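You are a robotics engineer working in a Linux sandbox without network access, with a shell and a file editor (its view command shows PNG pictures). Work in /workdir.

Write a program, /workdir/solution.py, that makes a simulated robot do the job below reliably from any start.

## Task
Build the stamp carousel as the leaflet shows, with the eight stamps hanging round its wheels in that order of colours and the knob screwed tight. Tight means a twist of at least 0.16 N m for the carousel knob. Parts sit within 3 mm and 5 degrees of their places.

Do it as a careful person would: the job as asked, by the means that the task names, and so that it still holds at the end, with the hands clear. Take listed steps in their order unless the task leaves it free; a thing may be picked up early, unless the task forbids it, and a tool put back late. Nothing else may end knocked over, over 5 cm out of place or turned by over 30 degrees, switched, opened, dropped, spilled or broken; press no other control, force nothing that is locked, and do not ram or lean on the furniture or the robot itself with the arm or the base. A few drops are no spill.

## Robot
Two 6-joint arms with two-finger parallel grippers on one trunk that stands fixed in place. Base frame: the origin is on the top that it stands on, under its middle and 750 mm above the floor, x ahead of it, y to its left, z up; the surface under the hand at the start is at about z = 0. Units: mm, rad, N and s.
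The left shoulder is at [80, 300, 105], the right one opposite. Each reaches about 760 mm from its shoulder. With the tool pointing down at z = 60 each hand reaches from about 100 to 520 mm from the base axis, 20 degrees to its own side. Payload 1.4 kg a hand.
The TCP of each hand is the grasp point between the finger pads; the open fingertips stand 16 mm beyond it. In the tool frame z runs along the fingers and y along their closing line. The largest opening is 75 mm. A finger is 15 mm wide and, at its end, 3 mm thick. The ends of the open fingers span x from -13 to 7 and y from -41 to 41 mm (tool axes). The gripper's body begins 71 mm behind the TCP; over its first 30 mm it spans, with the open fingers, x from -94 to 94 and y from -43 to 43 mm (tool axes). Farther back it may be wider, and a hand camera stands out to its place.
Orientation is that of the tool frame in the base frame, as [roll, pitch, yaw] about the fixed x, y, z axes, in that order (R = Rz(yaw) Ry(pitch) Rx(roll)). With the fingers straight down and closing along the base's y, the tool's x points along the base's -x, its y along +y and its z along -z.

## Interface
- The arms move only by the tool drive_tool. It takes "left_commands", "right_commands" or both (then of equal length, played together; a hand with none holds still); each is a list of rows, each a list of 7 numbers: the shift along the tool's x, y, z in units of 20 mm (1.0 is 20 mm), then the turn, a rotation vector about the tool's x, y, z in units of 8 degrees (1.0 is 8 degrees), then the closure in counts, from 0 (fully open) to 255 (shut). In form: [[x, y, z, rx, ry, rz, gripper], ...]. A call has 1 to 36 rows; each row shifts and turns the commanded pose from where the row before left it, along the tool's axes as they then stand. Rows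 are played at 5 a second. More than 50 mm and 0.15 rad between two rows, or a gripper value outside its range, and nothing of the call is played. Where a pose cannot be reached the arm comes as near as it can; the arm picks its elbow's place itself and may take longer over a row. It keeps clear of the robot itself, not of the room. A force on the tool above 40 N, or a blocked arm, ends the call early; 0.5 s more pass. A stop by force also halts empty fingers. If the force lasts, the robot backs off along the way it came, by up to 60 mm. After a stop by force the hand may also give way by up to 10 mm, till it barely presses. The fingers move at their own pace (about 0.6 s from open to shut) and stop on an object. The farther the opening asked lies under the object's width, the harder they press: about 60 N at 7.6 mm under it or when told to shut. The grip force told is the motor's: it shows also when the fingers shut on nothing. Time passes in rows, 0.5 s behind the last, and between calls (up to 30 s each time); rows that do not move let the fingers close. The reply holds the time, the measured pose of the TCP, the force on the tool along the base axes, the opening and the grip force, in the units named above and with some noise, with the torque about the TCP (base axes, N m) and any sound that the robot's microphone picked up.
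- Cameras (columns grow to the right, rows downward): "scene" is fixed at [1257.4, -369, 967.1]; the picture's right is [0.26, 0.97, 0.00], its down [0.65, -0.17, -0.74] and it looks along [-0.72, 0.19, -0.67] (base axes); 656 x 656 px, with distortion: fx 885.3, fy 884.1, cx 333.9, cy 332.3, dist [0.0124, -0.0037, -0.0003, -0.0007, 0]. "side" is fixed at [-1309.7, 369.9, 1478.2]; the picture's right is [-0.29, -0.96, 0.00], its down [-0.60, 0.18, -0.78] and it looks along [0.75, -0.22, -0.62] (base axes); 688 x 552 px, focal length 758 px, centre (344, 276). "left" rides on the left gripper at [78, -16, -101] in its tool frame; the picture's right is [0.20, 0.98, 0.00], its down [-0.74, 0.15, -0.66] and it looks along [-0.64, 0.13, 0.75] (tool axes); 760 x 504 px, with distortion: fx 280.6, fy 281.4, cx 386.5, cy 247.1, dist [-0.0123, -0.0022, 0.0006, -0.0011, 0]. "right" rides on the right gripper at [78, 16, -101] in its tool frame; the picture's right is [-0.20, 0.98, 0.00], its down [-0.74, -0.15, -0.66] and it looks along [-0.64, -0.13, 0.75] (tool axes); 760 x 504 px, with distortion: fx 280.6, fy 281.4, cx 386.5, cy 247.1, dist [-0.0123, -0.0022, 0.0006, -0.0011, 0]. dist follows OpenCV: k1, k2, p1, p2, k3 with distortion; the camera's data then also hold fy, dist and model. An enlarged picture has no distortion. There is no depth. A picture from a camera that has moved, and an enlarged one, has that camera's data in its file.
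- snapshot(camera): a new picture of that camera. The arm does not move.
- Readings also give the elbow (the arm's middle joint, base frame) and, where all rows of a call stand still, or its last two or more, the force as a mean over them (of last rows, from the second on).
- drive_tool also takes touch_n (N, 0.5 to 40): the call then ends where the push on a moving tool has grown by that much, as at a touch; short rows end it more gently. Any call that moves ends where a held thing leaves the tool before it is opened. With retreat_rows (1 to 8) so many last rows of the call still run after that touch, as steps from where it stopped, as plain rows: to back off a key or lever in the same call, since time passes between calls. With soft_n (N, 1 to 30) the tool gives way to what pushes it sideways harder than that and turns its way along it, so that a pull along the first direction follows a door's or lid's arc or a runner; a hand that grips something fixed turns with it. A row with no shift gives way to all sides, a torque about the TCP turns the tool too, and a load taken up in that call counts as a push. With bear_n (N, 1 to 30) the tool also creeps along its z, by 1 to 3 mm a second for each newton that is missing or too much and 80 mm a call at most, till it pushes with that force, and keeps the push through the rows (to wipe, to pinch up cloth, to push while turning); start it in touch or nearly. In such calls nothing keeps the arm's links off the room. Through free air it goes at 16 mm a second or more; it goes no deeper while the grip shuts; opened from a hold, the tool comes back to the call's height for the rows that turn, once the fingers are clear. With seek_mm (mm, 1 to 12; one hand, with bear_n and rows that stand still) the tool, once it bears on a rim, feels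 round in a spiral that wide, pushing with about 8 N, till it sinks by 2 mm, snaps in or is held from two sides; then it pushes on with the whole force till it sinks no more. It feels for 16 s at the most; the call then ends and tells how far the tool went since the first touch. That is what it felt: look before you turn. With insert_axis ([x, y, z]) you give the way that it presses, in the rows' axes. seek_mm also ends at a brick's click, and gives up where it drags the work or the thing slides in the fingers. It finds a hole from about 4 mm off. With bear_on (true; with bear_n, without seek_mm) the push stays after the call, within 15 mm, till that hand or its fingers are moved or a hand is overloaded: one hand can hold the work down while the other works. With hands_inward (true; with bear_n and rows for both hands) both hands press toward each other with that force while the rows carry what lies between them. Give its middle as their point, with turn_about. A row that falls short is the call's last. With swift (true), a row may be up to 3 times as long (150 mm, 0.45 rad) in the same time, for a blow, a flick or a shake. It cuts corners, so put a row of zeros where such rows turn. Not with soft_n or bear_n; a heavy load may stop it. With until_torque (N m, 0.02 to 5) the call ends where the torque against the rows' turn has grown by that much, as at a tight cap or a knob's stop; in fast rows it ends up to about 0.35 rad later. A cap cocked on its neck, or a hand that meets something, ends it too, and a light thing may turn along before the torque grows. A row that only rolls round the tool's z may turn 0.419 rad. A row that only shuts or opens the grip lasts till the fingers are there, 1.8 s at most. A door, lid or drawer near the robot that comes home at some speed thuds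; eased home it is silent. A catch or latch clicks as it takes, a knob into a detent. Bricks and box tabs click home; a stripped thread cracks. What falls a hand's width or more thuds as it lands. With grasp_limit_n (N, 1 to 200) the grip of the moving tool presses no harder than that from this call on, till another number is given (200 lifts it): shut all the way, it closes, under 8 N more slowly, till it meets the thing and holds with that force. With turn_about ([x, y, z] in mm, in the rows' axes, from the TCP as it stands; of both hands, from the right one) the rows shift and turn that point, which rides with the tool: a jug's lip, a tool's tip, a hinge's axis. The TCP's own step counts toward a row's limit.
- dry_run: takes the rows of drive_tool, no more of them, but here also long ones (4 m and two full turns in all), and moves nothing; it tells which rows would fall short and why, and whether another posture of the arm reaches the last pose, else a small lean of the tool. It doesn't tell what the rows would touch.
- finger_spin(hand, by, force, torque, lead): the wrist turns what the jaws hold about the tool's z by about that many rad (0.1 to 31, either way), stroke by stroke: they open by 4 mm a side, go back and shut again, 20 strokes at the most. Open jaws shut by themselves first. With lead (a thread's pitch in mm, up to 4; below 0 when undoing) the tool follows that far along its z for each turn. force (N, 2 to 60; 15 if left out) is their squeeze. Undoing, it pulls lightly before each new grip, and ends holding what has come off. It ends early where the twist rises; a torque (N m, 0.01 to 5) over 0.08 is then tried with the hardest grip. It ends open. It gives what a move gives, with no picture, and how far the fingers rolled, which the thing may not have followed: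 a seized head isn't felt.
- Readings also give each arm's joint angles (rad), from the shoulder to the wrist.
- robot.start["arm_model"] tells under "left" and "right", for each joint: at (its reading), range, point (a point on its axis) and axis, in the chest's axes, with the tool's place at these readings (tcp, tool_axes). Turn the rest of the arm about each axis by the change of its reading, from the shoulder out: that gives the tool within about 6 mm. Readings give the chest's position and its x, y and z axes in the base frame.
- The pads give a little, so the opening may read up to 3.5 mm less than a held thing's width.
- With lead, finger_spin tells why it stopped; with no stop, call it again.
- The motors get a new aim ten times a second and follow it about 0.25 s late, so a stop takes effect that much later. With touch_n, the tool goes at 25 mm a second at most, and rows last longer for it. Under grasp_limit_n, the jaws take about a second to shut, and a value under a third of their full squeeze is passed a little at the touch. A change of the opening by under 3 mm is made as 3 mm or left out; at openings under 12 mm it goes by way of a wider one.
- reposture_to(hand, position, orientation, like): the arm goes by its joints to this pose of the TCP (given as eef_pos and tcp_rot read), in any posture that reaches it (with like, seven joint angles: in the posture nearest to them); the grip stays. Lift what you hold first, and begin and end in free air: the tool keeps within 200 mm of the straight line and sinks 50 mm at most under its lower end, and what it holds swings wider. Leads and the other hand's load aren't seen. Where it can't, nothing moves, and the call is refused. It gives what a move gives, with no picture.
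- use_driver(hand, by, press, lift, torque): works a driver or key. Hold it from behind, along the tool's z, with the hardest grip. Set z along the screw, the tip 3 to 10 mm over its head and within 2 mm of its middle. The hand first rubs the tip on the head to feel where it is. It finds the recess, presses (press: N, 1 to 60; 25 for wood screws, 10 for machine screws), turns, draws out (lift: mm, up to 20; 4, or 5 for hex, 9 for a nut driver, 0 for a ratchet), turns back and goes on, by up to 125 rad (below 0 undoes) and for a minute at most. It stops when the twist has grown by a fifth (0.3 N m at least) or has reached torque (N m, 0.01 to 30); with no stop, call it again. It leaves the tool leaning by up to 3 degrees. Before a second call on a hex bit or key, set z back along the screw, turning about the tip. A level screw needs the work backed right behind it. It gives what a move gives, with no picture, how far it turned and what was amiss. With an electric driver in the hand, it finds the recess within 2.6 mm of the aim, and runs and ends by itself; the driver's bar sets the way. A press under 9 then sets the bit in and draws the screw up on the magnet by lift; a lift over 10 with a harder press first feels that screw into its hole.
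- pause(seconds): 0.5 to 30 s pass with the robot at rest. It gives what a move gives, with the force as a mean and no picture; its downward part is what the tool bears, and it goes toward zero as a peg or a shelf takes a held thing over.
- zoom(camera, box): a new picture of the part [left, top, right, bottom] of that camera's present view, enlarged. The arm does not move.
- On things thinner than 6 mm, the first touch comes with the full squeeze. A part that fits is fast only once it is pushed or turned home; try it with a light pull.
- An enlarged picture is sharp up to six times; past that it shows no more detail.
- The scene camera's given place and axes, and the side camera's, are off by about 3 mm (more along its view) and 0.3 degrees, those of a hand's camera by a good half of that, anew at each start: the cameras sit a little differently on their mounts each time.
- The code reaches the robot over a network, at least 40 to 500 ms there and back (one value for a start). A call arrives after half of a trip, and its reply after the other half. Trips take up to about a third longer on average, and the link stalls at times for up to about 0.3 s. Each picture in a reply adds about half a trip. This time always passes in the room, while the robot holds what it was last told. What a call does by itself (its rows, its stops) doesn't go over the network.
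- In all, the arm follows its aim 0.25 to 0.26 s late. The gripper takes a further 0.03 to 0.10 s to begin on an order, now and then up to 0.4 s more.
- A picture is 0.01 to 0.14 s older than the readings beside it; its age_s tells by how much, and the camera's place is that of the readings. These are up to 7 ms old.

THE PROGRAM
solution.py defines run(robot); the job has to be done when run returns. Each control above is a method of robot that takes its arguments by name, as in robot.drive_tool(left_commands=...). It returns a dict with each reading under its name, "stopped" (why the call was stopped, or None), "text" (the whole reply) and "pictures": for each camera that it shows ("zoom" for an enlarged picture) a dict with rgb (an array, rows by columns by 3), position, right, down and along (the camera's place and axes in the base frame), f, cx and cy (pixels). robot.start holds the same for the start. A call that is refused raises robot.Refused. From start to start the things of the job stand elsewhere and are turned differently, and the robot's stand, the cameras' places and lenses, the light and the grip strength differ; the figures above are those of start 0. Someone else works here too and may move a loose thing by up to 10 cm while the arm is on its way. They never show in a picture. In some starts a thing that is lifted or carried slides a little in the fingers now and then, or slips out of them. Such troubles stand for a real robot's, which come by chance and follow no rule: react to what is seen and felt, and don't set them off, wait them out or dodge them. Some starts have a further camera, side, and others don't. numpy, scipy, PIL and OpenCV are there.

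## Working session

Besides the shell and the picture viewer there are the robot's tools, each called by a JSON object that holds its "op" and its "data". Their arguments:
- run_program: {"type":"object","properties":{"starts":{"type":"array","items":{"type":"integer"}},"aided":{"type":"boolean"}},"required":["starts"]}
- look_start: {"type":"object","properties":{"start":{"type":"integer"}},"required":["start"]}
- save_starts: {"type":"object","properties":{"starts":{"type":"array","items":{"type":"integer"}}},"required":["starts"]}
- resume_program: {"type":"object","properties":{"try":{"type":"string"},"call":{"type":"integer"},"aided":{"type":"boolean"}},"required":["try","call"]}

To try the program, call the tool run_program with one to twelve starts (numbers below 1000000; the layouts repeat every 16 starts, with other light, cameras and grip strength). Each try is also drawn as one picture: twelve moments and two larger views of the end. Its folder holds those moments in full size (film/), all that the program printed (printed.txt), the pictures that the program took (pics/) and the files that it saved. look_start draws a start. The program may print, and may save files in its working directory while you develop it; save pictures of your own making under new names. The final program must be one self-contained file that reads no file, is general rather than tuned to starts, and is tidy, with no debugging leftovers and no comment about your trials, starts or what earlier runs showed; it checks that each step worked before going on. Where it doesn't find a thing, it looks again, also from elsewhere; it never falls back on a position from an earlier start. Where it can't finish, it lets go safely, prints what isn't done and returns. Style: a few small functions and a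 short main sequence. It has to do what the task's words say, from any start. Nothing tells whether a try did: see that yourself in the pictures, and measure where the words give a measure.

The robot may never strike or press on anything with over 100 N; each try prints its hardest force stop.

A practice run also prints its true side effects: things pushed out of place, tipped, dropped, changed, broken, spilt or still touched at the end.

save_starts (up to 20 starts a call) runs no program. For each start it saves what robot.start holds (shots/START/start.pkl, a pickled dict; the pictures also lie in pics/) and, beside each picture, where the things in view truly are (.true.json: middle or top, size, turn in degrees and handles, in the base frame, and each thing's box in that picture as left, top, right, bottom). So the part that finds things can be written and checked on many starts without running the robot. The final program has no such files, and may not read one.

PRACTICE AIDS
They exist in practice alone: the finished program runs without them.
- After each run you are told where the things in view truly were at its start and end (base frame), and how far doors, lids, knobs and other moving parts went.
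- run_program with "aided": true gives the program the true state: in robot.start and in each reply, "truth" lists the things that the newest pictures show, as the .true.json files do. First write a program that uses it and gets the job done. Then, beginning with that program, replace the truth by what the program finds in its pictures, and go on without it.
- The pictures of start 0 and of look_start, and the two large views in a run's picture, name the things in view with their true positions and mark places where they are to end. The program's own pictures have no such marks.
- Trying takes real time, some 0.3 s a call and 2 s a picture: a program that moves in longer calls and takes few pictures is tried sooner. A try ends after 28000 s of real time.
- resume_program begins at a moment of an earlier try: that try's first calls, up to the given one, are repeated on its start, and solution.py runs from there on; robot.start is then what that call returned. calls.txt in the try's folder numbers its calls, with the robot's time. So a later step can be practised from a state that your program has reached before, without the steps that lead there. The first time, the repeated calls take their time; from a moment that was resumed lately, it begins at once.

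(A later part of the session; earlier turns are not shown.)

```bash
cd /workdir && cat src/60_plan.py
```

```text
# ---------------------------------------------------------------- planning

BOARD = 8           # height of the boards that the parts stand on
BERTH = 15          # kept from the other arm when planning ahead, as a part never sits in the fingers quite as planned


class Cell:
    """What stands where: the arms, the parts on the carousel (its foot first) and the loose ones."""

    def __init__(self, robot):
        self.arms = [Arm(robot, name) for name in SIDES]
        self.arms[0].other, self.arms[1].other = self.arms[::-1]
        self.built, self.loose = [], []
        self.taken = []         # the parts as they stood when they were picked up
        self.tried = []         # the tool poses of the grasps tried since a part was last fitted
        self.visited = [[60, 340], [60, -340], [-30, 0]]
        self.survey_turns = cycle((0, 0.2, -0.2, 0.1, -0.1))
        self.slots = {}         # for each stamp's colour, where it is to hang

    def fitted(self, name):
        return [part for part in self.built if part.name == name]

    def holder(self):
        return next((arm for arm in self.arms if arm.held), None)

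    def note_places(self):
        """Widens the work area to all parts; outside it stand the leaflet and other unknown things."""
        self.visited += [part.middle()[:2] + min(part.shape.radius, 40) * level(a)[:2]
                         for part in self.built + self.loose for a in np.arange(8) * np.pi / 4]


class Space:
    """The free space of one arm, with the other arm in a given posture and given a berth."""

    def __init__(self, cell, arm, without=(), other_at=None, berth=0):
        self.arm = arm
        self.parts = [p for p in cell.built + cell.loose if p not in without]
        self.blocks = np.vstack([STANDS, *(p.cylinders() for p in self.parts)])
        self.other = arm.other.balls(*(other_at or (arm.other.q, arm.other.gap))) + [0, 0, 0, berth]
        self.sides = ConvexHull(cell.visited).equations

    def room(self, q, gap, held=None, floor=BOARD):
        """The least distance from the arm and what it holds to anything else."""
        balls = self.arm.balls(q, gap)
        if held is not None:
            balls = np.vstack([balls, held.moved(self.arm.pose(q)).balls()])
        low = balls[:, 2] - balls[:, 3]
        outside = (balls[:, :2] @ self.sides[:, :2].T + self.sides[:, 2]).max(1) + balls[:, 3]
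        from_shoulder = norm(balls[:, :2] - shoulder_axis(self.arm.side)[:2], axis=1) + balls[:, 3]
        known = np.maximum(35 + 0.4 * low - outside, np.minimum(low - 130, 260 + 0.4 * low - from_shoulder)).min()
        known = max(known, 12 * np.exp(min(known - 12, 0) / 45))
        fingers = 2 * len(FINGER)
        above = min(3 * (low[:fingers].min() - floor) + 3, low[fingers:].min() - 16 - min(floor, 0))
        return min(known, above, gaps_to(balls, self.blocks).min(), gap_between(balls, self.other))

    def cost(self, stops, floor=BOARD):
        """How awkward it is to pass through the stops (pose, gap, held); infinite where it can't be done."""
        postures = []
        for pose, _, _ in stops:
            postures.append(self.arm.joints(pose, 0.02))
            if postures[-1] is None:
                return np.inf
        postures = np.array(postures)
        room = np.inf
        for q, (_, gap, held) in zip(postures, stops):
            room = min(room, self.room(q, gap, held, floor))
            if room < 2:
                return np.inf
        slack = min((postures - LOW).min(), (HIGH - postures).min(), (postures[:, 2].min() - 0.2) / 4)
        self.least = room, slack  # DEBUG
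        return 100 / min(room, 30) + 0.4 / min(slack, 0.3) + (postures[:, 4:] ** 2).sum(1).max()

    def route(self, goal, gap, held=None):
        """Postures that lead to the goal with the most room, backing off and drawing the arm in as far as it helps."""
        arm, start = self.arm, self.arm.aim

        @cache
        def leg(a, b):
            path = np.linspace(a, b, int(abs(np.subtract(b, a)).max() / 0.05) + 2)
            near_end = np.minimum(abs(path - start).max(1), abs(path - goal).max(1))
            return min(self.room(q, gap, held) + max(0, 20 - 80 * d) for q, d in zip(path, near_end)), len(path)

        def rating(stops):
            rooms, lengths = zip(*(leg(tuple(a), tuple(b)) for a, b in zip(stops, stops[1:])))
            return min(*rooms, 35) - 0.04 * sum(lengths), min(rooms)

        def way_out(q):
            vias = [arm.joints(backed(shifted(arm.pose(q), up * Z), back), 0.02)
                    for up, back in product((0, 50, 110), (0, 50, 100))]
            vias += [q - [*turns, 0, 0, 0] for turns in product((-0.15, 0, 0.15), (0, 0.17), (0, 0.25))]
            vias = [q] + [via for via in vias if via is not None and arm.allows(via, 0)]
            return max(([q, via, np.r_[q[0], AWAY[1:]]] for via in vias), key=rating)[1:]

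        stops = [start, goal]
        if rating(stops)[1] < 35:
            vias = way_out(start) + way_out(goal)[::-1]
            stops = max(([start, *compress(vias, used), goal] for used in product((0, 1), repeat=4)), key=rating)
        debug("route", self.arm.name, len(stops) - 1, rating(stops)[1])  # DEBUG
        if rating(stops)[1] < 5:
            raise Trouble("no free way for the arm")
        return stops[1:]


@dataclass
class Grasp:
    """How a hand takes a part: at which of its holds, tilted from its axis and turned about it."""
    arm: Arm
    hold: Hold
    tilt: float
    turn: float = 0
    cramped: bool = False       # for want of room or reach: by the fingertips, and with shorter ways in and out
    roll: float = 0             # a rolled hand reaches farther, but its hold is only good for bringing the part nearer
    cost: float = 0

    def pose(self, part):
        x, y, depth = self.hold.on_pads
        at_axis = spun(part.pose, self.turn) @ tool(self.hold.height * Z, 0, self.tilt)
        return spun(at_axis, self.roll) @ frame(p=(-x, -y, -max(depth, 12 * self.cramped)))

    def stand_off(self):
        """How far behind the grasp the hand begins its approach."""
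        return 55 if self.cramped else 80

    def held(self, part):
        return part.moved(inv(self.pose(part)))

    def width(self):
        return self.hold.width

    def opening(self):
        return self.hold.width + self.hold.spare

    def stops(self, part):
        return [(backed(self.pose(part), way), self.opening(), None) for way in np.linspace(0, self.stand_off(), 4)]

    def fits(self, part):
        """Whether the shut fingers keep off the part's wider pieces."""
        wider = [c for c in self.held(part).cylinders() if c[6] > self.width() / 2 + 1]
        return not wider or gaps_to(hand_balls(self.arm.side, self.width()), np.array(wider)).min() > 0.5

    def is_main(self):
        """Whether the part in the fingers is held at the end by which it is fitted."""
        return self.hold == self.arm.held.shape.holds[0]

    def suits(self, place):
        """Whether the part in the fingers can be fitted as it is held."""
        return self.is_main() and 0 <= self.tilt < 65 * DEG and place.plan(self, self.arm.held, 0)

    def lifts(self, pose, part, others):
        """The way on with the part: at first up if it stands, as it may be on a peg, and away from what it touches."""
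        if part.upright():
            ways = ((12, 0), (27, 0), (60, 60)) if self.cramped else ((15, 0), (35, 0), (75, 40))
        else:
            ways = ((8, 5), (10, 30), (10, self.stand_off() - 10))
        stamps = [p for p in others if p.shape is STAMP and part.shape.slots]
        touched = [p for p in stamps if norm(p.at(15) - part.at(0)) < part.shape.radius + 22]
        away = sum(unit((part.middle() - p.middle()) * [1, 1, 0]) for p in touched)
        return [backed(shifted(pose, up * (Z + 0.7 * away)), back) for up, back in ways]


def pick_cost(space, grasp, part):
    """How awkward it is to take the part from the table so; a hidden part or a makeshift grasp costs more."""
    pose = grasp.pose(part)
    if pose[2, 2] > -0.4:
        return np.inf
    _, low, high = grasp.lifts(pose, part, space.parts)
    held = grasp.held(part)
    lifts = [(low, grasp.width(), held if part.upright() and not grasp.cramped else None), (high, grasp.width(), held)]
    cost = space.cost(grasp.stops(part) + lifts, part.floor())
    if np.isfinite(cost):
        eye = (backed(pose, 35) @ grasp.arm.mount)[:3, 3]
        cost += 8 * np.any([other.hides(part.spine(), eye) for other in space.parts], axis=0).mean()
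        cost += 3 * max(0, 4 - grasp.arm.told_room(pose))
    return cost + 15 * grasp.cramped


def table_grasps(cell, part, hold, tilts, rolls=(0,)):
    """The grasps by which an arm can lift the part, cheapest first; those that were tried before cost more."""
    turns = np.arange(0, 360, 10) * DEG
    if part.lying():
        turns = bearing(part.pose[2]) + np.add.outer((0, 180), range(-24, 25, 8)).ravel() * DEG
    found = []
    for cramped in (False, True):
        finer = (0, 1.7 * DEG, 3.3 * DEG) if cramped and part.upright() else (0,)
        for arm in cell.arms:
            space = Space(cell, arm, [part], (arm.other.away, OPEN))
            styles = (Grasp(arm, hold, tilt + more, 2 * more, cramped, roll)
                      for tilt, more, roll in product(tilts, finer, rolls))
            for grasp in (replace(s, turn=s.turn + turn) for s in styles if s.fits(part) for turn in turns):
                if (worn := sum(likeness(grasp.pose(part), pose) for pose in cell.tried)) < 1.5:
                    grasp.cost = pick_cost(space, grasp, part) + 20 * worn
                    found += [grasp] if np.isfinite(grasp.cost) else []
        if len(found) > 15:
            break
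    return sorted(found, key=lambda g: g.cost)


def ranked(options):
    """Those of the (cost, ...) that can be done, cheapest first."""
    return sorted((option for option in options if np.isfinite(option[0])), key=lambda option: option[0])


def cheapest(options):
    return next(iter(ranked(options)), None)


class OnRod:
    """The place of a part that goes over the rod and comes to rest at a height."""
    tilts = np.arange(15, 61, 5) * DEG

    def __init__(self, cell, height, twirl=0.0, slot_over=None):
        self.cell, self.height = cell, height
        self.twirl = twirl              # the hand must be free to twirl the part so far
        self.slot_over = slot_over      # a wheel is turned, if it can be, so that a slot lies over this stamp

    def at(self, height):
        return backed(self.cell.built[0].pose, -height)

    def seat(self):
        return self.at(self.height)

    def plan(self, grasp, held, berth=BERTH):
        """(cost, turn about the rod) for a part held so."""
        space = Space(self.cell, grasp.arm, self.cell.built[:1], (grasp.arm.other.perch, OPEN), berth)

        def cost(turn):
            high = spun(self.at(ROD_TOP + 25), turn) @ inv(held.pose)
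            lows = [spun(self.at(max(ROD_TOP - 10, self.height)), turn + more) @ inv(held.pose)
                    for more in {-self.twirl, self.twirl}]
            stops = [(backed(low, way), grasp.opening(), None) for low in lows for way in (0, 50)]
            return space.cost([(high, grasp.width(), held), *stops]) + 4 * grasp.tilt

        if self.slot_over:
            first = bearing(apply(inv(self.seat()), self.slot_over.middle()))
            turns = first + np.linspace(0, 2 * np.pi, held.shape.slots, endpoint=False)
            if plan := cheapest((cost(turn) - 40, turn) for turn in turns):
                return plan
        return cheapest((cost(turn), turn) for turn in np.arange(0, 360, 10) * DEG)


class InSlot:
    """The place of a stamp in one of a wheel's slots."""
    tilts = np.arange(0, 51, 10) * DEG

    def __init__(self, cell, wheel, slot):
        self.cell, self.wheel, self.slot = cell, wheel, slot

    def at(self, out, up):
        mouth = spun(self.wheel.pose, 2 * np.pi * self.slot / self.wheel.shape.slots)
        return mouth @ frame(p=(self.wheel.shape.radius - 18 + out, 0, DISC - 46.4 + up))

    def seat(self):
        return self.at(0, 0)

    def plan(self, grasp, held, berth=BERTH):
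        """(cost, turn about the stamp's axis) for a stamp held so."""
        space = Space(self.cell, grasp.arm, (), (grasp.arm.other.perch, OPEN), berth)

        def cost(turn):
            inside, *entering, before = (spun(self.at(*way), turn) @ inv(held.pose)
                                         for way in ((0, 8), (15, 8), (30, 8), (50, 15)))
            way_in = [(pose, grasp.width(), None) for pose in entering] + [(before, grasp.width(), held)]
            way_out = [(backed(inside, way), grasp.width() + 10, None) for way in (0, 30, 60)]
            return space.cost(way_out + way_in)

        return cheapest((cost(turn), turn) for turn in np.arange(0, 360, 10) * DEG)


def direct_plan(cell, part, place):
    """(cost, grasp) by which one arm takes the part from the table to its place."""
    if not part.upright():
        return None
    best = {}
    for grasp in table_grasps(cell, part, part.shape.holds[0], place.tilts):
        best.setdefault((grasp.arm.name, grasp.tilt, grasp.turn if part.shape.slots else 0), grasp)
    plans = [(grasp, place.plan(grasp, grasp.held(part))) for grasp in best.values()]
    return cheapest((grasp.cost + plan[0], grasp) for grasp, plan in plans if plan)


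def meetings(cell, giving, part):
    """Poses of the part in which the giving arm can hold out its free end, with their costs."""
    space = Space(cell, giving.arm, [part], (giving.arm.other.perch, OPEN))
    slopes = (-55, -90, -125) if giving.hold == part.shape.holds[0] else (15, 55, 90)
    found = []
    for x, y, z, slope, aside in product((200, 280), (-50, 50), (170, 250), slopes, (-35, 0, 35)):
        R = rot((aside - 90 * giving.arm.side) * DEG * Z) @ rot(slope * DEG * Y)
        for turn in np.arange(0, 360, 30) * DEG:
            shown = Part(part.shape, spun(frame(R, (x, y, z)), turn))
            pose = giving.pose(shown)
            stops = [(pose, giving.opening(), giving.held(part)), (backed(pose, 60), giving.opening(), None)]
            found.append((space.cost(stops) + z / 100, shown))
    return ranked(found)


def takings(cell, giving, part, place):
    """(cost, grasp) of the other arm's best ways to hold the part: to fit it or, by its other end, to hand it back."""
    taker, holds = giving.arm.other, part.shape.holds
    if giving.hold != holds[0]:
        grasps = [Grasp(taker, holds[0], tilt) for tilt in place.tilts]
        plans = [place.plan(grasp, grasp.held(part)) for grasp in grasps]
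    else:
        grasps = [Grasp(taker, hold, tilt * DEG) for hold in holds[1:2] for tilt in (-140, -115, 105, 120)]
        plans = [grasp.fits(part) and handover_plan(cell, grasp, part, place) for grasp in grasps]
    return ranked((plan[0], grasp) for plan, grasp in zip(plans, grasps) if plan)[:3]


def handover_plan(cell, giving, part, place):
    """(cost, where the part is shown, grasp) by which the other arm takes it over on the way to its place."""
    uses, options = takings(cell, giving, part, place), []
    for cost, shown in meetings(cell, giving, part)[:60] if uses else ():
        space = Space(cell, giving.arm.other, [part], (giving.arm.joints(giving.pose(shown)), giving.width() + 4))
        for (use, grasp), turn in product(uses, np.arange(0, 360, 30) * DEG):
            taking = replace(grasp, turn=turn)
            sight = np.linspace((taking.pose(shown) @ taking.arm.mount)[:3, 3], shown.at(taking.hold.height), 12)[:-2]
            hidden = np.clip(12 - gap_between(np.c_[sight, np.zeros(len(sight))], space.other), 0, 15)
            options.append((cost + use + space.cost(taking.stops(shown)) + hidden, shown, taking))
    return cheapest(options)


def indirect_plan(cell, part, place, holds):
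    """(cost, grasp) by which one arm takes a part at one of these holds to hand it over."""
    tilts = np.arange(-180, 180, 5) * DEG
    grasps = [grasp for hold in holds for grasp in table_grasps(cell, part, hold, tilts)]
    tried = {}
    for giving in sorted(grasps, key=lambda g: g.cost):
        if tried.setdefault((giving.arm.name, giving.hold, giving.tilt // (30 * DEG)), giving) is giving:
            if plan := handover_plan(cell, giving, part, place):
                return giving.cost + plan[0], giving


def far_plan(cell, part):
    """(cost, grasp) by which an arm gets at a standing part that is otherwise beyond its reach."""
    tilts, rolls = np.arange(45, 61, 5) * DEG, np.array([-42, -28, 28, 42]) * DEG
    grasps = table_grasps(cell, part, part.shape.holds[0], tilts, rolls) if part.upright() else []
    return cheapest((grasp.cost + 100, grasp) for grasp in grasps)


def plan_for(cell, part, place):
    """(cost, grasp) for taking the part to its place, or None."""
    holds = part.shape.holds
    return (direct_plan(cell, part, place) or indirect_plan(cell, part, place, holds[1:])
            or indirect_plan(cell, part, place, holds[:1]) or far_plan(cell, part))


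def vantage(arm, point, heading, back):
    """A posture that aims the tool down at the point from about that far back, or None."""
    for more, height, nearer in product(range(0, 30, 3), (260, 300), (0, 30, 60)):
        tilt = np.arctan2(back - nearer, height) + more * DEG
        q = arm.joints(tool(point - (back - nearer) * level(heading) + height * Z, heading, tilt), 0.05)
        if q is not None:
            return q


def perch_for(arm, foot):
    """A drawn-in posture from which the arm's camera watches the carousel."""
    way = foot.at(0) - shoulder_axis(arm.side)
    postures = [np.array([bearing(way), -42 * DEG, 102 * DEG, pitch, 0, 0]) for pitch in np.arange(50, 86, 2) * DEG]
    return max(postures, key=lambda q: unit(foot.at(0) - arm.pose(q)[:3, 3]) @ arm.pose(q)[:3, 2])
```

```bash
cd /workdir && grep -n "over the rod\|TROUBLE\|crept" runs/071_start10012/debug.txt | sed -n 1,110p | cut -c1-150
```

```text
94:  crept 2 2 [-1.79  1.81 -0.6 ]
98:  crept 5 10 [ 2.05 -1.92  4.58]
102:  crept 1 6 [-0.2  -0.22 -0.58]
113:over the rod [-17.95   9.25  18.08] [-0.37 -0.76]
114:  crept 6 8 [0.16 0.44 0.18]
124:over the rod [ 2.05  1.51 11.78] [-0.62  1.77]
125:  crept 2 7 [-0.42  0.9  -0.45]
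130:over the rod [ 1.63 -3.14  2.64] [ 0.21 -0.52]
131:  crept 1 6 [-0.32  0.6  -1.11]
136:over the rod [ 3.29 -1.31  3.58] [ 0.4  -0.26]
137:  crept 1 2 [ 0.04 -0.6   0.22]
142:over the rod [ 3.65 -0.05  1.95] [ 0.6  -0.68]
143:  crept 1 6 [-0.93  0.46 -1.18]
148:over the rod [-2.17  1.99  3.5 ] [-0.37  0.09]
149:  crept 1 6 [0.05 0.75 0.8 ]
154:over the rod [ 2.19 -3.33  1.51] [-0.49 -0.03]
155:  crept 1 6 [-0.41  0.07 -1.  ]
160:over the rod [-2.28  2.78  4.15] [ 0.45 -0.26]
161:  crept 1 3 [-0.29 -0.25  0.14]
166:over the rod [ 4.29 -1.25  3.15] [-0.91  0.31]
167:  crept 1 6 [-0.17 -0.24 -0.98]
172:over the rod [-2.07  3.44  3.89] [ 0.5  -0.77]
173:  crept 1 6 [-0.93  0.79 -1.37]
178:over the rod [ 3.59 -2.33  4.69] [-0.79  0.42]
179:  crept 1 1 [ 0.45  0.02 -0.05]
184:over the rod [-2.71  2.88  2.97] [ 1.18 -0.79]
185:  crept 1 6 [-1.14 -0.15  0.26]
190:over the rod [ 4.45 -1.86  2.22] [-1.12  0.56]
191:  crept 1 6 [ 0.39  0.29 -0.55]
196:over the rod [ 4.26 -0.74  2.72] [-0.62  0.3 ]
197:  crept 1 6 [ 0.07 -1.01 -0.9 ]
198:TROUBLE the part does not go over the rod 208
218:over the rod [-5.09  6.48 24.89] [-0.65  0.  ]
219:  crept 5 10 [ 0.08  0.03 -2.04]
224:over the rod [-1.91  1.78  4.96] [-0.22  0.9 ]
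225:  crept 1 6 [-0.44  0.68 -1.5 ]
230:over the rod [-2.37  2.23  4.63] [ 0.5  -0.03]
231:  crept 1 6 [-1.09  0.21 -0.6 ]
236:over the rod [ 3.   -1.1   3.51] [ 0.35 -0.67]
237:  crept 1 6 [-1.08  0.3  -1.28]
242:over the rod [-2.38  2.48  5.25] [0.34 0.55]
243:  crept 1 6 [-0.55  0.33  6.32]
248:over the rod [-2.82  2.61 -2.48] [ 1.18 -0.47]
249:  crept 1 5 [ 0.28 -0.25  0.28]
254:over the rod [ 5.29 -0.32  1.27] [-1.21  0.01]
255:  crept 1 5 [-0.57  0.29  0.08]
260:over the rod [-2.42  2.17  3.21] [-0.01 -0.34]
261:  crept 1 4 [-0.31  0.3   0.53]
266:over the rod [ 3.25 -2.51  1.84] [-0.8 -0. ]
267:  crept 1 4 [-0.45  0.44 -0.01]
272:over the rod [-3.53  1.36  3.78] [ 0.73 -0.59]
273:  crept 1 4 [ 0.25  0.09 -0.38]
278:over the rod [ 4.1  -1.35  1.8 ] [-0.88 -0.06]
279:  crept 1 4 [-0.45  0.42  0.08]
284:over the rod [-2.9   2.42  3.95] [ 1.36 -0.38]
285:  crept 1 6 [ 1.38 -1.19  1.96]
290:over the rod [-1.07  3.35  0.76] [-0.4  -0.08]
291:  crept 1 6 [-0.05  0.27 -1.58]
296:over the rod [ 3.28 -3.15  1.35] [-2.1   0.53]
297:  crept 1 4 [-0.07  0.54 -0.02]
298:TROUBLE the part does not go over the rod 325
313:TROUBLE no place to put the part down 335
333:over the rod [-7.71  4.2  23.84] [-0.35 -1.06]
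334:  crept 5 10 [-1.04  0.63 -0.11]
339:over the rod [ 3.59 -2.55  1.18] [-0.73  1.06]
340:  crept 1 6 [-0.36 -0.72  0.28]
345:over the rod [-1.57  3.43  2.58] [ 0.57 -0.45]
346:  crept 1 2 [ 0.41  0.13 -0.1 ]
351:over the rod [-1.28  4.21  3.56] [ 0.78 -1.32]
352:  crept 1 3 [-0.02 -0.35  0.25]
357:over the rod [-2.09  3.45  1.32] [ 0.21 -1.1 ]
358:  crept 1 6 [1.64 0.38 0.55]
363:over the rod [ 2.17 -3.32  3.98] [-1.16 -0.03]
364:  crept 1 6 [-0.33  0.43 -0.7 ]
369:over the rod [ 3.64 -1.9   1.95] [-0.57  0.31]
370:  crept 1 1 [ 0.21  0.06 -0.16]
375:over the rod [1.06 1.03 2.78] [-0.35  0.32]
376:  crept 4 4 [-0.61  0.29 -3.  ]
381:over the rod [ 3.98 -1.81 -7.17] [-1.18  0.51]
382:  crept 3 6 [-0.36 -0.11  0.15]
387:over the rod [ 3.64 -2.42  2.01] [-1.25  0.75]
388:  crept 1 6 [0.44 0.26 0.27]
393:over the rod [ 3.72 -4.03  0.92] [-2.31  2.19]
394:  crept 1 6 [ 0.32 -1.28  1.37]
399:over the rod [0.96 1.37 1.18] [ 0.93 -0.57]
400:  crept 4 4 [-0.12  0.93 -0.33]
405:over the rod [ 1.38  0.76 -9.06] [ 1.02 -0.87]
420:  crept 2 2 [ 0.5  -0.3   0.35]
424:  crept 5 7 [ 0.5  -0.15 -0.42]
436:over the rod [-0.86  1.76 13.99] [ 0.66 -1.46]
437:  crept 4 9 [-0.12  0.35 -1.02]
442:over the rod [1.79 1.03 3.95] [ 1.2 -1.3]
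443:  crept 1 6 [ 0.33 -0.09  0.61]
448:over the rod [-0.44  0.41  2.71] [ 1.29 -1.33]
449:  crept 4 4 [-0.14 -0.88 -0.26]
454:over the rod [-0.67  1.12 -9.03] [ 1.52 -1.53]
470:  crept 2 2 [-0.02  0.6  -0.61]
474:  crept 5 8 [-0.26  0.04  0.74]
478:  crept 1 4 [ 0.08  0.15 -0.58]
490:  crept 4 4 [-0.08 -0.01 -0.16]
496:  crept 2 2 [ 0.52  0.25 -0.38]
497:  crept 2 2 [-0.08  0.57  0.67]
498:  crept 3 3 [-0.02 -0.06  0.13]
504:  crept 2 2 [ 0.08  0.53 -0.28]
519:  crept 2 2 [0.33 0.05 0.16]
523:  crept 5 5 [0.22 0.45 0.24]
536:  crept 5 10 [ 0.7  -0.1   1.71]
542:  crept 2 3 [0.23 0.27 0.  ]
543:  crept 2 2 [-0.65 -0.5   0.07]
544:  crept 3 3 [ 0.86 -0.5   0.33]
```

```bash
cd /workdir && cat src/70_see.py; cat dev/h1.py; cat dev/off.py
```

```text
# ---------------------------------------------------------------- looking about

SURVEY = np.array([[-71, -31, 107, 80, 16, 95], [2, -35, 103, 82, 0, 76], [5, -31, 106, 81, -12, -49],
                   [30, -10, 100, 83, -12, -50], [52, -14, 121, 76, 62, -74], [22, -41, 127, 74, 53, -109]]) * DEG


def travel(cell, arm, goal, without=()):
    if goal is None:
        raise Trouble("a place is out of reach")
    arm.swing(*Space(cell, arm, without).route(goal, max(arm.gap, arm.opening), arm.held))


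def glance(arm):
    """(score, sighting) of the foot, wherever it shows in the arm's whole picture."""
    view = arm.view(arm.zoom([0, 0, *arm.size]))
    foot = find_foot(view)
    draw(view, [foot], "glance")  # DEBUG
    return (foot.score, sighting(arm, view, foot)) if foot else (0, None)


def first_sight(cell):
    """A sighting of the foot from wherever it first shows."""
    for turn in (0, -25, 25):
        found = []
        for arm in cell.arms:
            goal = mirrored(HOME + [turn * DEG, 0, 0, 0, 0, 0], arm.side)
            arm.swing(np.r_[arm.aim[0], goal[1:]], goal)
            found.append(glance(arm))
        score, seen = max(found, key=lambda f: f[0])
        debug("first sight", [f[0] for f in found])  # DEBUG
        if score > 0.7:
            return seen
    raise Trouble("the foot is not to be seen")


def look_round_foot(cell, first):
    """Calibrates both arms on sightings of the foot from several sides, and returns these."""
    sightings = [first]
    cell.built = [Part(FOOT, frame(p=calibrate(cell.arms, sightings)), FOOT.name)]
    cell.note_places()
    for arm in sorted(cell.arms, key=lambda a: a is not first[0]):
        for aside, back in ((0, 200), (-35, 150), (35, 150), (0, 100)):
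            foot = cell.built[0]
            q = vantage(arm, foot.at(0), bearing(foot.at(0) - shoulder_axis(arm.side)) + aside * DEG, back)
            if q is None or Space(cell, arm).room(q, OPEN) < 20:
                continue
            travel(cell, arm, q)
            known = any(seen[0] is arm for seen in sightings)
            view = arm.look(foot.box(20)) if known else arm.view(arm.zoom([0, 0, *arm.size]))
            seen = fit_foot(view, foot) if known else find_foot(view)
            draw(view, [seen], "bearings")  # DEBUG
            if seen and seen.score > 0.65:
                sightings.append(sighting(arm, view, seen))
                foot.pose = frame(p=calibrate(cell.arms, sightings))
        arm.perch = perch_for(arm, cell.built[0])
        travel(cell, arm, arm.perch)
    return sightings


def panoramas(cell):
    """(arm, view, posture) from each survey posture; these are turned a little differently each time."""
    taken, turn = [], next(cell.survey_turns)
    for arm in cell.arms:
        for q in SURVEY + [turn, 0, 0, 0, 0, 0]:
            if Space(cell, arm).room(mirrored(q, arm.side), OPEN, arm.held) > 15:
                travel(cell, arm, mirrored(q, arm.side))
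                taken.append((arm, arm.panorama(), arm.q))
        travel(cell, arm, arm.perch)
    return taken


def recalibrate(cell, taken, sightings):
    """Adds the panoramas' sightings of the bare foot to the calibration, and moves their cameras to match."""
    foot = cell.built[0]
    for arm, view, q in taken:
        if view.sees(foot.at(np.array([[0], [100]]))).all() and (seen := fit_foot(view, foot)).score > 0.7:
            sightings.append((arm, q, sighting(arm, view, seen)[2]))
    foot.pose = frame(p=calibrate(cell.arms, sightings))
    for arm, view, q in taken:
        view.pose, view.fields = arm.pose(q) @ arm.mount, {}


def stayed(cell, first):
    """Whether the foot shows as it did at first sight, from the same posture."""
    arm, q, _ = first
    travel(cell, arm, q)
    score, seen = glance(arm)
    travel(cell, arm, arm.perch)
    debug("stayed", score, seen and rod_ends(seen) - rod_ends(first))  # DEBUG
    return score > 0.5 and norm((rod_ends(seen) - rod_ends(first)).mean(0)[:2]) < 7


def get_bearings(cell):
    """Finds the foot and calibrates the arms on it, anew if it was moved meanwhile. Returns panoramas of the table."""
    for again in range(3):
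        first = first_sight(cell)
        sightings = look_round_foot(cell, first)
        taken = panoramas(cell)
        if again == 2 or stayed(cell, first):
            recalibrate(cell, taken, sightings)
            return taken
        calibrate(cell.arms, [first])


def survey(cell, taken):
    """Finds the loose parts in the panoramas, and takes more of these while any part is missing or doubtful."""
    placed_already = cell.built + [arm.held for arm in cell.arms if arm.held]
    names = [name for name in COLOURS if name not in [p.name for p in placed_already]]
    counts = {shape: count - sum(p.shape is shape for p in placed_already)
              for shape, count in ((LARGE_WHEEL, 1), (SMALL_WHEEL, 1), (STAMP, 8), (TUBE, 2), (KNOB, 1))}
    for again in range(3):
        if again:
            taken = taken[-2 * len(SURVEY):] + panoramas(cell)
        views = [copy(view) for _, view, _ in taken]
        for view in views:
            view.cover(np.vstack([p.cylinders() for p in cell.built]))
        cell.loose = []
        for shape, count in counts.items():
            cell.loose += find_parts(views, shape, count, cell.built + cell.loose)
        if sum(part.score > 0.75 for part in cell.loose) == sum(counts.values()):
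            break
    if stamps := [p for p in cell.loose if p.shape is STAMP]:
        name_stamps(stamps, names)
    cell.note_places()
    for p in cell.loose: debug("found", p.name or p.shape.height, p.middle(), p.pose[:3, 2], p.score)  # DEBUG
    for view in views: draw(view, cell.loose, "survey")  # DEBUG


def spot(cell, arm, part, reach):
    """Looks at a part that is to be taken, and updates its pose and its neighbours', unless by now it is hidden."""
    view = arm.look(part.box(15 + 4 * reach), 5)
    near = [p for p in cell.built + cell.loose if p is not part and norm(p.middle() - part.middle()) < 170]
    debug("   outline points", len(view.outline(part, near, 4)[0]))  # DEBUG
    if reach < 5 and len(view.outline(part, near, 4)[0]) < 25:
        return
    on_table = part in cell.loose
    neighbours = [p for p in near if on_table and p in cell.loose]

    def fitted(guess):
        fitting = Fit([guess, *near])
        together = fitting.free([guess, *neighbours], part.middle(), spread([reach] * 3 + [0.002 * reach] * 2 + [0]))
        fitting.search(together, view)
        for p in together.parts:
            doubt = rest_doubt(p, 0.6 * reach) if on_table else play_in(arm.other, reach)
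            fitting.search(fitting.free([p], p.middle(), doubt), view)
        fitting.align([view])
        return fitting.share([guess]), fitting

    either_way = reach > 5 and on_table and (part.shape is KNOB or part.shape is STAMP and part.lying())
    shares = [fitted(guess) for guess in ([part, part.flipped()] if either_way else [part])]
    share, fitting = max(shares, key=lambda pair: pair[0])
    seen = fitting.placed(fitting.parts[0])
    draw(view, [fitting.placed(p) for p in fitting.parts], "spot")  # DEBUG
    debug("spot", arm.name, np.array([s[0] for s in shares]), seen.middle() - part.middle(), "in hand", apply(inv(arm.pose()), seen.middle()), np.array([fitting.share([p]) for p in near]))  # DEBUG
    if share < 0.45:
        raise Trouble("a part is not where it was")
    part.pose = seen.pose
    for p in neighbours:
        p.pose = fitting.placed(p).pose


def play_in(arm, reach):
    """How far a part may have slid in the fingers."""
    return spread(np.array([1, 0.5, 1, 0.01, 0.04, 0.015]) * reach, arm.pose()[:3, :3])


def look_at_load(arm, reach=2.0):
    """Finds how the held part sits in the fingers."""
    view = arm.look(arm.load()[0].box(15))
    seen = fit(view, arm.load()[0], play_in(arm, reach), centre=arm.pose()[:3, 3])
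    draw(view, [seen], "load")  # DEBUG
    debug("load", arm.name, seen.score, apply(inv(arm.pose()), seen.middle()) - arm.held.middle(), rotvec((seen.pose @ inv(arm.load()[0].pose))[:3, :3]) @ arm.pose()[:3, :3] / DEG)  # DEBUG
    if seen.score > 0.45:
        arm.held = seen.moved(inv(arm.pose()))
    return seen.score


def wheel_groups(cell):
    """Each wheel on the carousel with the stamps that hang on it."""
    return [[wheel] + [p for p in cell.built if p.shape is STAMP and abs(p.at(46)[2] - wheel.at(DISC)[2]) < 25]
            for wheel in cell.built if wheel.shape.slots]


def move_all(parts, motion):
    for part in parts:
        part.pose = motion @ part.pose


def measure(cell, arm, focus, reach=1.5, checked=()):
    """Finds the carousel and the held part as the arm sees them, with the other arm's camera as a second eye.

    One eye alone counts only for a close fit near by. Returns each of the parts to be checked as it is seen by itself.
    """
    foot, load = cell.built[0], arm.load()
    points = np.vstack([*(p.box(10) for p in cell.built[1:] + load), foot.at(ROD_TOP + 10), foot.box(5)[::2]])
    own, second = arm.look(points), arm.other.look(points)
    fitting = Fit(cell.built + load)
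    whole = fitting.free(cell.built, focus, spread(np.array([1, 1, 1, 0.003, 0.003, 0]) * reach))
    fitting.search(whole, own)
    fitting.search(fitting.free(cell.built + load, focus, spread([4, 4, 4, 0.012, 0.012, 0.012]), second), second)
    for group in wheel_groups(cell):
        spin = spread([0, 0, 0, 0, 0, 0.02 * reach], foot.pose[:3, :3])
        fitting.search(fitting.free(group, foot.at(0), spin), own, second)
    if load:
        fitting.search(fitting.free(load, arm.pose()[:3, 3], play_in(arm, min(0.4 * reach + 0.6, 2.5))), own, second)
    fitting.align([own, second])
    sure = [part for part in cell.built if part not in checked]
    shares = [max(fitting.share(cell.built, view), fitting.share(sure, view)) for view in (own, second)]
    if shares[1] < 0.5:
        fitting.align([own])
    for view in (own, second): draw(view, [fitting.placed(p, view) for p in fitting.parts], "measure")  # DEBUG
    debug("measure", arm.name, np.array([fitting.share(ps, v) for ps in (cell.built, load) for v in (own, second)]), *(np.r_[f.x[:3], f.x[3:] / DEG].round(1) if norm(f.doubt[:3]) > 1e-4 else f.x[5:] / DEG for f in fitting.freedoms))  # DEBUG
    debug("   truth", near_foot(arm.robot.last))  # DEBUG
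    if min(shares) < 0.5 and (shares[0] < 0.7 or norm(whole.x[:3]) > 12):
        if reach < 7:
            debug("AGAIN", shares)  # DEBUG
            return measure(cell, arm, focus, 7, checked)
        raise Trouble("the carousel is not where it was")
    if load and fitting.share(load) < 0.4:
        raise Trouble("the part in the fingers is not to be made out")
    if load:
        arm.held = fitting.placed(load[0]).moved(inv(arm.pose()))
    poses = [fitting.placed(part).pose for part in cell.built]
    for part in checked:
        fitting.free([part], part.middle(), spread([1.5, 1.5, 2, 0.03, 0.03, 0]))
    if checked:
        fitting.align([own, second])
    seen = [replace(fitting.placed(part), score=fitting.share([part])) for part in checked]
    for part, pose in zip(cell.built, poses):
        part.pose = pose
    for p, s in zip(checked, seen): debug("   CHECK", p.name, fitting.share([p], own), fitting.share([p], second), s.middle() - p.middle(), rotvec((s.pose @ inv(p.pose))[:3, :3]) / DEG)  # DEBUG
    return seen


def misplaced(cell, arm, parts, slack=2.5):
    """Those of the carousel's parts that are not seen within the slack of their places."""
    seen = measure(cell, arm, cell.built[-1].middle(), 2.5, parts)
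    ways = [found.middle() - part.middle() for part, found in zip(parts, seen)]
    common = np.median(ways, axis=0) if len(parts) > 2 else 0
    return [part for part, found, way in zip(parts, seen, ways) if found.score < 0.45 or norm(way - common) > slack]


def straighten(cell):
    """Stands the model of the carousel upright on the table again, where the last look had it."""
    foot = cell.built[0]
    move_all(cell.built, frame(rot(bearing(foot.pose[:, 0]) * Z), foot.at(90) * [1, 1, 0]) @ inv(foot.pose))


def match(views, parts):
    """How well the outlines of these parts lie on the views' edges."""
    edges = [[np.vstack(e) for e in zip(*(view.outline(part, parts, 5) for part in parts))] for view in views]
    return sum(view.scores(*e, UNSHIFTED, 3)[0] for view, e in zip(views, edges) if len(e[0]))


def find_carousel(cell, doubtful):
    """Finds the carousel again from the perches, though it may have been pushed aside and its wheels turned."""
    foot = cell.built[0]
    straighten(cell)
    views = [arm.look(foot.box(130)) for arm in cell.arms]
    ways = np.array(list(product(range(-120, 121, 4), range(-120, 121, 4), [0])))
    fits = 0
    for view in views:
        points, tangents = (np.vstack(e) for e in zip(*(view.outline(part, cell.built, 5) for part in cell.built)))
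        fits += maximum_filter(view.scores(points, tangents, ways[:, None], 3).reshape(61, 61), 2) if len(points) else 0
    move_all(cell.built, frame(p=ways[np.argmax(fits)]))
    for group in wheel_groups(cell):
        angles = np.arange(-180, 180, 4) * DEG / (1 if 1 < len(group) <= group[0].shape.slots else group[0].shape.slots)
        turns = [twist(np.r_[0, 0, 0, angle * Z], foot.at(0)) for angle in angles]
        move_all(group, max(turns, key=lambda turn: match(views, [part.moved(turn) for part in group])))
    debug("carousel", ways[np.argmax(fits)], np.max(fits))  # DEBUG
    freest = min(cell.arms, key=lambda arm: (bool(arm.held), norm(foot.at(0) - shoulder_axis(arm.side))))
    measure(cell, freest, foot.at(90), 4, doubtful)
    straighten(cell)
    cell.note_places()
    for arm in cell.arms:
        arm.perch = perch_for(arm, foot)
        travel(cell, arm, arm.perch)
from off import *
run='../runs/068_start9020'
def cell_at(tag,call): 
    return load_state(Replay(run,call),f'{run}/state_{tag}.pkl')
# hand-over spot
for reach in (6,10,14,18):
    c=cell_at('trouble0',542); L,R=c.arms; part=R.load()[0]; m=part.middle().copy()
    view=L.look(part.box(39),5)
    near=[p for p in c.built+c.loose if norm(p.middle()-part.middle())<170]
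    f=Fit([part,*near]); tg=f.free([part],part.middle(),spread([reach]*3+[0.002*reach]*2+[0])); f.search(tg,view)
    f.search(f.free([part],part.middle(),play_in(R,6)),view); f.align([view]); s=f.placed(part)
    print(reach,f.share([part]),s.middle()-m,rotvec((s.pose@inv(part.pose))[:3,:3])/DEG, (L.q/DEG).round())
# carousel in the recovery pictures
c=cell_at('trouble1',546); c0=cell_at('trouble0',546)
c.built=c0.built; straighten(c)
rp=Replay(run,546)
for k,name in zip((546,547,548,549,550,551,555,556),'LRLRLRLR'):
    arm=c.arms[name=='R']; arm.robot=rp; v=arm.view(arm.zoom([0,0,1,1]))
    best=None
    for reach in (6,14):
        f=Fit(c.built); w=f.free(c.built,c.built[0].at(90),spread(np.array([1,1,1,.003,.003,0])*reach)); f.search(w,v); f.align([v])
        print(k,name,reach,round(f.share(c.built),2),w.x[:3],w.x[3:]/DEG)
import sys,glob,json,os
os.environ['OMP_NUM_THREADS']=os.environ['OPENBLAS_NUM_THREADS']='1'
for f in sorted(glob.glob('/workdir/src/*.py')): exec(compile(open(f).read(),f,'exec'))
cv2.setNumThreads(1)
NAMES=dict(void='black',draft='yellow',checked='green',shipped='blue',urgent='red',export='purple',received='white',filed='orange')
def true_parts(things):
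    out=[]
    for t in things:
        n=t['name']; sh={'carousel foot':FOOT,'spacer tube':TUBE,'large stamp wheel':LARGE_WHEEL,'small stamp wheel':SMALL_WHEEL,'carousel knob':KNOB}.get(n,STAMP if n.endswith('stamp') else None)
        if sh is None: continue
        R=rot((t['yaw']-90*bool(sh.slots))*DEG*Z)@rot(-t['tilt']*DEG*X)
        out.append(Part(sh,frame(R,t['centre']-R[:,2]*sh.height/2),NAMES.get(n.split()[0],sh.name)))
    return out
def layout(s):
    th={}
    for f in glob.glob(f'/workdir/shots/{s%16}/pics/*.true.json'):
        for t in json.load(open(f))['things']: th[(t['name'],tuple(t['centre']))]=t
    return true_parts(th.values())
class Fake:
    def __init__(s,st): s.start=st
    def drive_tool(s,**k): return s.start
    def zoom(s,camera,box): return {'pictures':{'zoom':s.start['pictures'][camera]}}
def load(run):
    st,log=pickle.load(open(run+'/log.pkl','rb'))
    for e in log: e['pic']['rgb']=cv2.imdecode(e['pic']['rgb'],1)
    arms={n:Arm(Fake(st),n) for n in SIDES}
    arms['left'].other,arms['right'].other=arms['right'],arms['left']
    return arms,log
def view_of(arms,e):
    for a,q in zip(arms.values(),e['qs']): a.q=q
    a=arms[e['arm']]; return a.view(e['pic'])
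def sheet(ims,cols,w,out='/tmp/m.jpg'):
    ims=[cv2.resize(i,(w,int(i.shape[0]*w/i.shape[1])),interpolation=cv2.INTER_AREA) for i in ims]; h=max(i.shape[0] for i in ims)
    S=np.zeros((h*-(-len(ims)//cols),w*cols,3),np.uint8)
    for k,i in enumerate(ims): S[k//cols*h:k//cols*h+i.shape[0],k%cols*w:k%cols*w+w]=i
    cv2.imwrite(out,S,[1,88])
def debug(*a,**k): pass
def calibrated(run):
    arms,log=load(run); obs=pickle.load(open('/workdir/dev/feet2.pkl','rb'))[run]
    place=calibrate(list(arms.values()),[(arms[n],qs[n=='right'],p) for n,qs,p,s in obs if s>.7])
    P=layout(int(run.split('start')[1])); F=[p for p in P if p.shape is FOOT][0]
    d=place-F.pose[:3,3]
    return [view_of(arms,e) for e in log if e['tag']=='survey'],[p.moved(frame(p=d)) for p in P]
RUNS=[r[:-8] for r in sorted(glob.glob('../runs/01[12]*/log.pkl'))]
def crop(v,p,parts=(),size=150,w=60):
    im=draw(v,list(parts)); u=v.px(p.middle()); r=w*v.f/v.depth(p.middle()); k=size/2/r
    return cv2.warpAffine(im,np.array([[-k,0,size/2+k*u[0]],[0,-k,size/2+k*u[1]]]),(size,size))
class Replay:
    """Hands out the saved zoom pictures of a run from a call on."""
    def __init__(s,run,call):
        s.last={}; zs=[int(l.split()[0]) for l in open(run+'/calls.txt') if l.strip().endswith('zoom')]
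        fs=sorted(glob.glob(run+'/pics/*_zoom.png'),key=lambda f:int(os.path.basename(f).split('_')[0]))
        s.files=[f[:-4] for z,f in zip(zs[-len(fs):],fs) if z>=call]
    def zoom(s,camera,box):
        f=s.files.pop(0)
        p=json.load(open(f+'.json')); p['rgb']=cv2.imread(f+'.png')[...,::-1].copy(); return {'pictures':{'zoom':p}}
def state_calls(run):
    return {l.split()[2]:int(l.split()[4]) for l in open(run+'/debug.txt') if l.startswith('=== state')}
```

```bash
cd /workdir && cat dev/mkgo.py; cat src/99_debug.py; cat build.py; grep -n "=== state" runs/071_start10012/debug.txt; sed -n 84,136p runs/071_start10012/debug.txt | cut -c1-220
```

```text
"""mkgo.py run state call upto [pre]: resume main that goes on (with recovery) till so many parts are built"""
import sys,subprocess
run,state,call,upto=sys.argv[1:5]; pre=sys.argv[5] if len(sys.argv)>5 else 'pass'
open('/workdir/dev/r_go.py','w').write(f'''class Done(Exception):
    pass


_fit_part = fit_part


def fit_part(cell, places, put):
    _fit_part(cell, places, put)
    if len(cell.built) >= {upto}:
        raise Done


def run(robot):
    robot = Counted(robot, {call})
    cell = load_state(robot, "/workdir/runs/{run}/state_{state}.pkl")
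    {pre}
    try:
        persist(cell)
    except (Trouble, Done) as e:
        print("END", repr(e))
''')
subprocess.run(['python3','/workdir/build.py','/workdir/dev/r_go.py'])
import pickle, time, os
np.set_printoptions(precision=2, suppress=True, linewidth=170)
_LOG = []


def debug(*a, quiet=False):
    with open("debug.txt", "a") as f:
        print(*[round(float(x), 2) if isinstance(x, (float, np.floating)) else x for x in a], file=f)


def draw(view, parts, name=None, in_front=(), im=None, col=(255, 0, 255)):
    if im is None:
        im = view.rgb[..., ::-1].copy()
        im[~view.mask] = im[~view.mask] * 0.8 + [40, 0, 0]
    for part in parts:
        for u in view.px(view.outline(part, [*parts, *in_front], 5)[0]) if part else ():
            cv2.circle(im, tuple(int(x * 16) for x in u), 12, col, -1, cv2.LINE_AA, 4)
    if name:
        os.makedirs("dbg", exist_ok=True)
        _LOG.append(name)
        cv2.imwrite(f"dbg/{len(_LOG):03d}_{name.replace(' ', '_')}.jpg", im)
    return im


def near_foot(reply):
    """The truth of what is on or near the carousel."""
    ts = reply.get("truth") or []
    foot = [t for t in ts if "foot" in t["name"]]
    return " ".join(f"{t['name'].split()[0]}{[int(v) for v in t['centre']]}t{t.get('tilt')}y{t['yaw']:.0f}" for t in ts if foot and norm(np.subtract(t["centre"], foot[0]["centre"])[:2]) < 110 and "board" not in t["name"])


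class Counted:
    """The robot, with its calls counted and its newest truth kept."""

    def __init__(self, robot, first=0):
        self.robot, self.start, self.calls, self.last = robot, robot.start, first, robot.start
        self.Refused = robot.Refused

    def __getattr__(self, name):
        def call(**kw):
            self.calls += 1
            reply = getattr(self.robot, name)(**kw)
            if reply.get("pictures"):
                self.last = reply
            if name == "drive_tool":
                for line in reply["text"].splitlines():
                    if "sound" in line or "heard" in line or "microphone" in line:
                        debug("SOUND", self.calls, line)
            return reply
        return call


def save_state(cell, tag):
    robot = cell.arms[0].robot
    shapes = {id(globals()[n]): n for n in ("FOOT", "TUBE", "STAMP", "KNOB", "LARGE_WHEEL", "SMALL_WHEEL")}
    enc = lambda p: p and (shapes[id(p.shape)], p.pose, p.name, p.colour)
    arms = [{**{k: v for k, v in vars(a).items() if k not in ("robot", "other", "held", "grasp", "reply", "lens")}, "held": enc(a.held),
             "lens": {k: v for k, v in a.lens.items() if k != "rgb"},
             "grasp": a.grasp and (vars(a.grasp.hold), a.grasp.tilt, a.grasp.turn, a.grasp.cramped)} for a in cell.arms]
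    pickle.dump((arms, [enc(p) for p in cell.built], [enc(p) for p in cell.loose], cell.visited, [enc(p) for p in cell.taken], {n: (s.wheel.name, s.slot) for n, s in cell.slots.items()}), open(f"state_{tag}.pkl", "wb"))
    debug("=== state", tag, "call", getattr(robot, "calls", None), "time", cell.arms[0].reply["time"], cell.arms[1].reply["time"], "real", round(time.time() - _T0))


def load_state(robot, path):
    arms, built, loose, visited, *more = pickle.load(open(path, "rb"))
    dec = lambda e: e and Part(globals()[e[0]], e[1], e[2] or globals()[e[0]].name, e[3])
    cell = Cell.__new__(Cell)
    cell.arms, cell.built, cell.loose, cell.visited = [Arm.__new__(Arm) for a in arms], [dec(e) for e in built], [dec(e) for e in loose], visited
    cell.taken, cell.survey_turns = [dec(e) for e in more[0]] if more else [], cycle((0.2, -0.2, 0.1, -0.1, 0))
    cell.tried = []
    cell.slots = {n: InSlot(cell, cell.fitted(w)[0], k) for n, (w, k) in more[1].items()} if more else {}
    for a, d, o in zip(cell.arms, arms, cell.arms[::-1]):
        a.lead, a.adrift, a.unrest = np.zeros(6), False, 0
        vars(a).update(d, robot=robot, other=o, held=dec(d["held"]), grasp=d["grasp"] and Grasp(a, Hold(*list(d["grasp"][0].values())[:5]), *d["grasp"][1:]), reply={"time": 0})
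    return cell


_T0 = time.time()
import glob,sys,re
final='final' in sys.argv
main=[a for a in sys.argv[1:] if a.endswith('.py')]
parts=[open(f).read().rstrip('\n') for f in sorted(glob.glob('/workdir/src/*.py')) if not(final and 'debug' in f)]
parts+=[open(f).read() for f in main]
s='\n\n\n'.join(parts)+'\n'
if final: s=''.join(l for l in s.splitlines(True) if '# DEBUG' not in l)
open('/workdir/solution.py','w').write(s)
print(len(s.splitlines()),'lines')
85:=== state 01 call 67 time 108.6 161.1 real 317
199:=== state trouble0 call 208 time 322.4 238.0 real 517
299:=== state trouble1 call 325 time 418.2 332.4 real 670
314:=== state trouble2 call 335 time 427.0 428.1 real 686
412:=== state 02 call 439 time 514.0 435.0 real 817
461:=== state 03 call 495 time 587.7 435.0 real 929
511:=== state 04 call 549 time 689.6 658.5 real 1169
557:=== state 05 call 600 time 763.5 658.5 real 1270
607:=== state 06 call 659 time 818.7 855.2 real 1399
657:=== state 07 call 718 time 905.2 941.3 real 1502
724:=== state 08 call 798 time 1062.9 1024.5 real 1652
777:=== state 09 call 857 time 1110.1 1141.8 real 1740
826:=== state 10 call 908 time 1110.1 1210.2 real 1823
875:=== state 11 call 960 time 1278.2 1315.3 real 1979
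925:=== state 12 call 1022 time 1398.8 1362.9 real 2105
975:=== state 13 call 1085 time 1483.8 1437.3 real 2252
1105:=== state 14 call 1220 time 1483.8 1634.0 real 2569
found knob [ 380.21 -380.67   14.02] [0. 0. 1.] 1.0
=== state 01 call 67 time 108.6 161.1 real 317
plan tube 15.72 left (45, 18) 50.0 300.0 False
route right 1 68.23
route left 1 61.35
route left 1 47.63
   drift left [ 0.68  0.59 -0.9 ]
   outline points 123
spot left [0.99] [-0.52  5.05  8.69] in hand [ 6.57 -0.59 91.19] [0.   1.   0.78]
route left 1 55.32
  crept 2 2 [-1.79  1.81 -0.6 ]
   drift left [ 0.96  0.51 -1.17]
   outline points 147
spot left [0.94] [ 3.27  1.46 -0.47] in hand [14.3   1.68 49.69] [0.   0.   0.71]
  crept 5 10 [ 2.05 -1.92  4.58]
   drift left [ 2.53  0.04 -0.12]
   outline points 143
spot left [0.97] [-0.67 -0.12  0.75] in hand [ 8.27 -2.22 16.84] [0.   0.   0.77]
  crept 1 6 [-0.2  -0.22 -0.58]
gripped left 16.4 18 24.4 off [ 1.38 -0.07  0.87]
   drift left [ 0.85  0.65 -1.02]
load left 0.93 [-0.75 -1.26 -0.02] [0.04 0.91 0.55]
route left 1 69.48
route right 1 68.23
route left 1 40.5
   drift left [ 3.68  2.25 -0.65]
   drift right [0.54 0.3  0.24]
measure left [0.65 0.93 0.63 0.81] [11.6 -3.1  0.8  0.5  0.7 -0. ] [-2.1  5.3  0.   0.9 -0.7 -0.2] [-8.1  3.1 -2.1 -0.1  0.4 -0. ]
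   truth 
over the rod [-17.95   9.25  18.08] [-0.37 -0.76]
  crept 6 8 [0.16 0.44 0.18]
   drift left [ 0.5   0.27 -1.15]
   drift right [ 0.14 -0.05 -0.14]
measure left [0.43 0.94 0.64 0.61] [-2.7  0.3 -0.1 -0.1  0.1  0. ] [ 1.1 -0.2 -1.3 -0.5 -1.  -0. ] [-5.1  2.7 -2.  -0.   0.4 -0. ]
   truth 
AGAIN [np.float64(0.43478260869565216), np.float64(0.9437751004016064)]
   drift left [-0.   -0.    0.02]
   drift right [-0.    0.   -0.11]
measure left [0.71 0.57 0.99 0.63] [ 2.6 -4.6 -9.2  0.6  0.8  0. ] [ 4.4 -1.9 -0.2 -1.6 -0.5  0.5] [-6.5  6.7  4.5  0.3  0.1  0. ]
   truth 
over the rod [ 2.05  1.51 11.78] [-0.62  1.77]
  crept 2 7 [-0.42  0.9  -0.45]
   drift left [ 0.66  0.6  -0.87]
   drift right [-0.37  0.4   0.15]
measure left [0.75 0.96 0.92 0.61] [-0.2  2.9  1.  -0.  -0.1  0. ] [ 0.9  0.5 -0.9  0.  -0.2  0.1] [-10.7   6.3   5.2  -0.6  -0.3   0. ]
   truth 
over the rod [ 1.63 -3.14  2.64] [ 0.21 -0.52]
  crept 1 6 [-0.32  0.6  -1.11]
   drift left [ 0.31  0.11 -0.77]
   drift right [-0.01  0.01 -0.11]
measure left [0.79 0.95 0.98 0.69] [-2.5  0.8  0.8 -0.1 -0.   0. ] [ 0.7 -0.1 -0.8  0.1  0.3  0.1] [-8.   5.5  4.  -0.4 -0.3 -0. ]
   truth 
over the rod [ 3.29 -1.31  3.58] [ 0.4  -0.26]
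```

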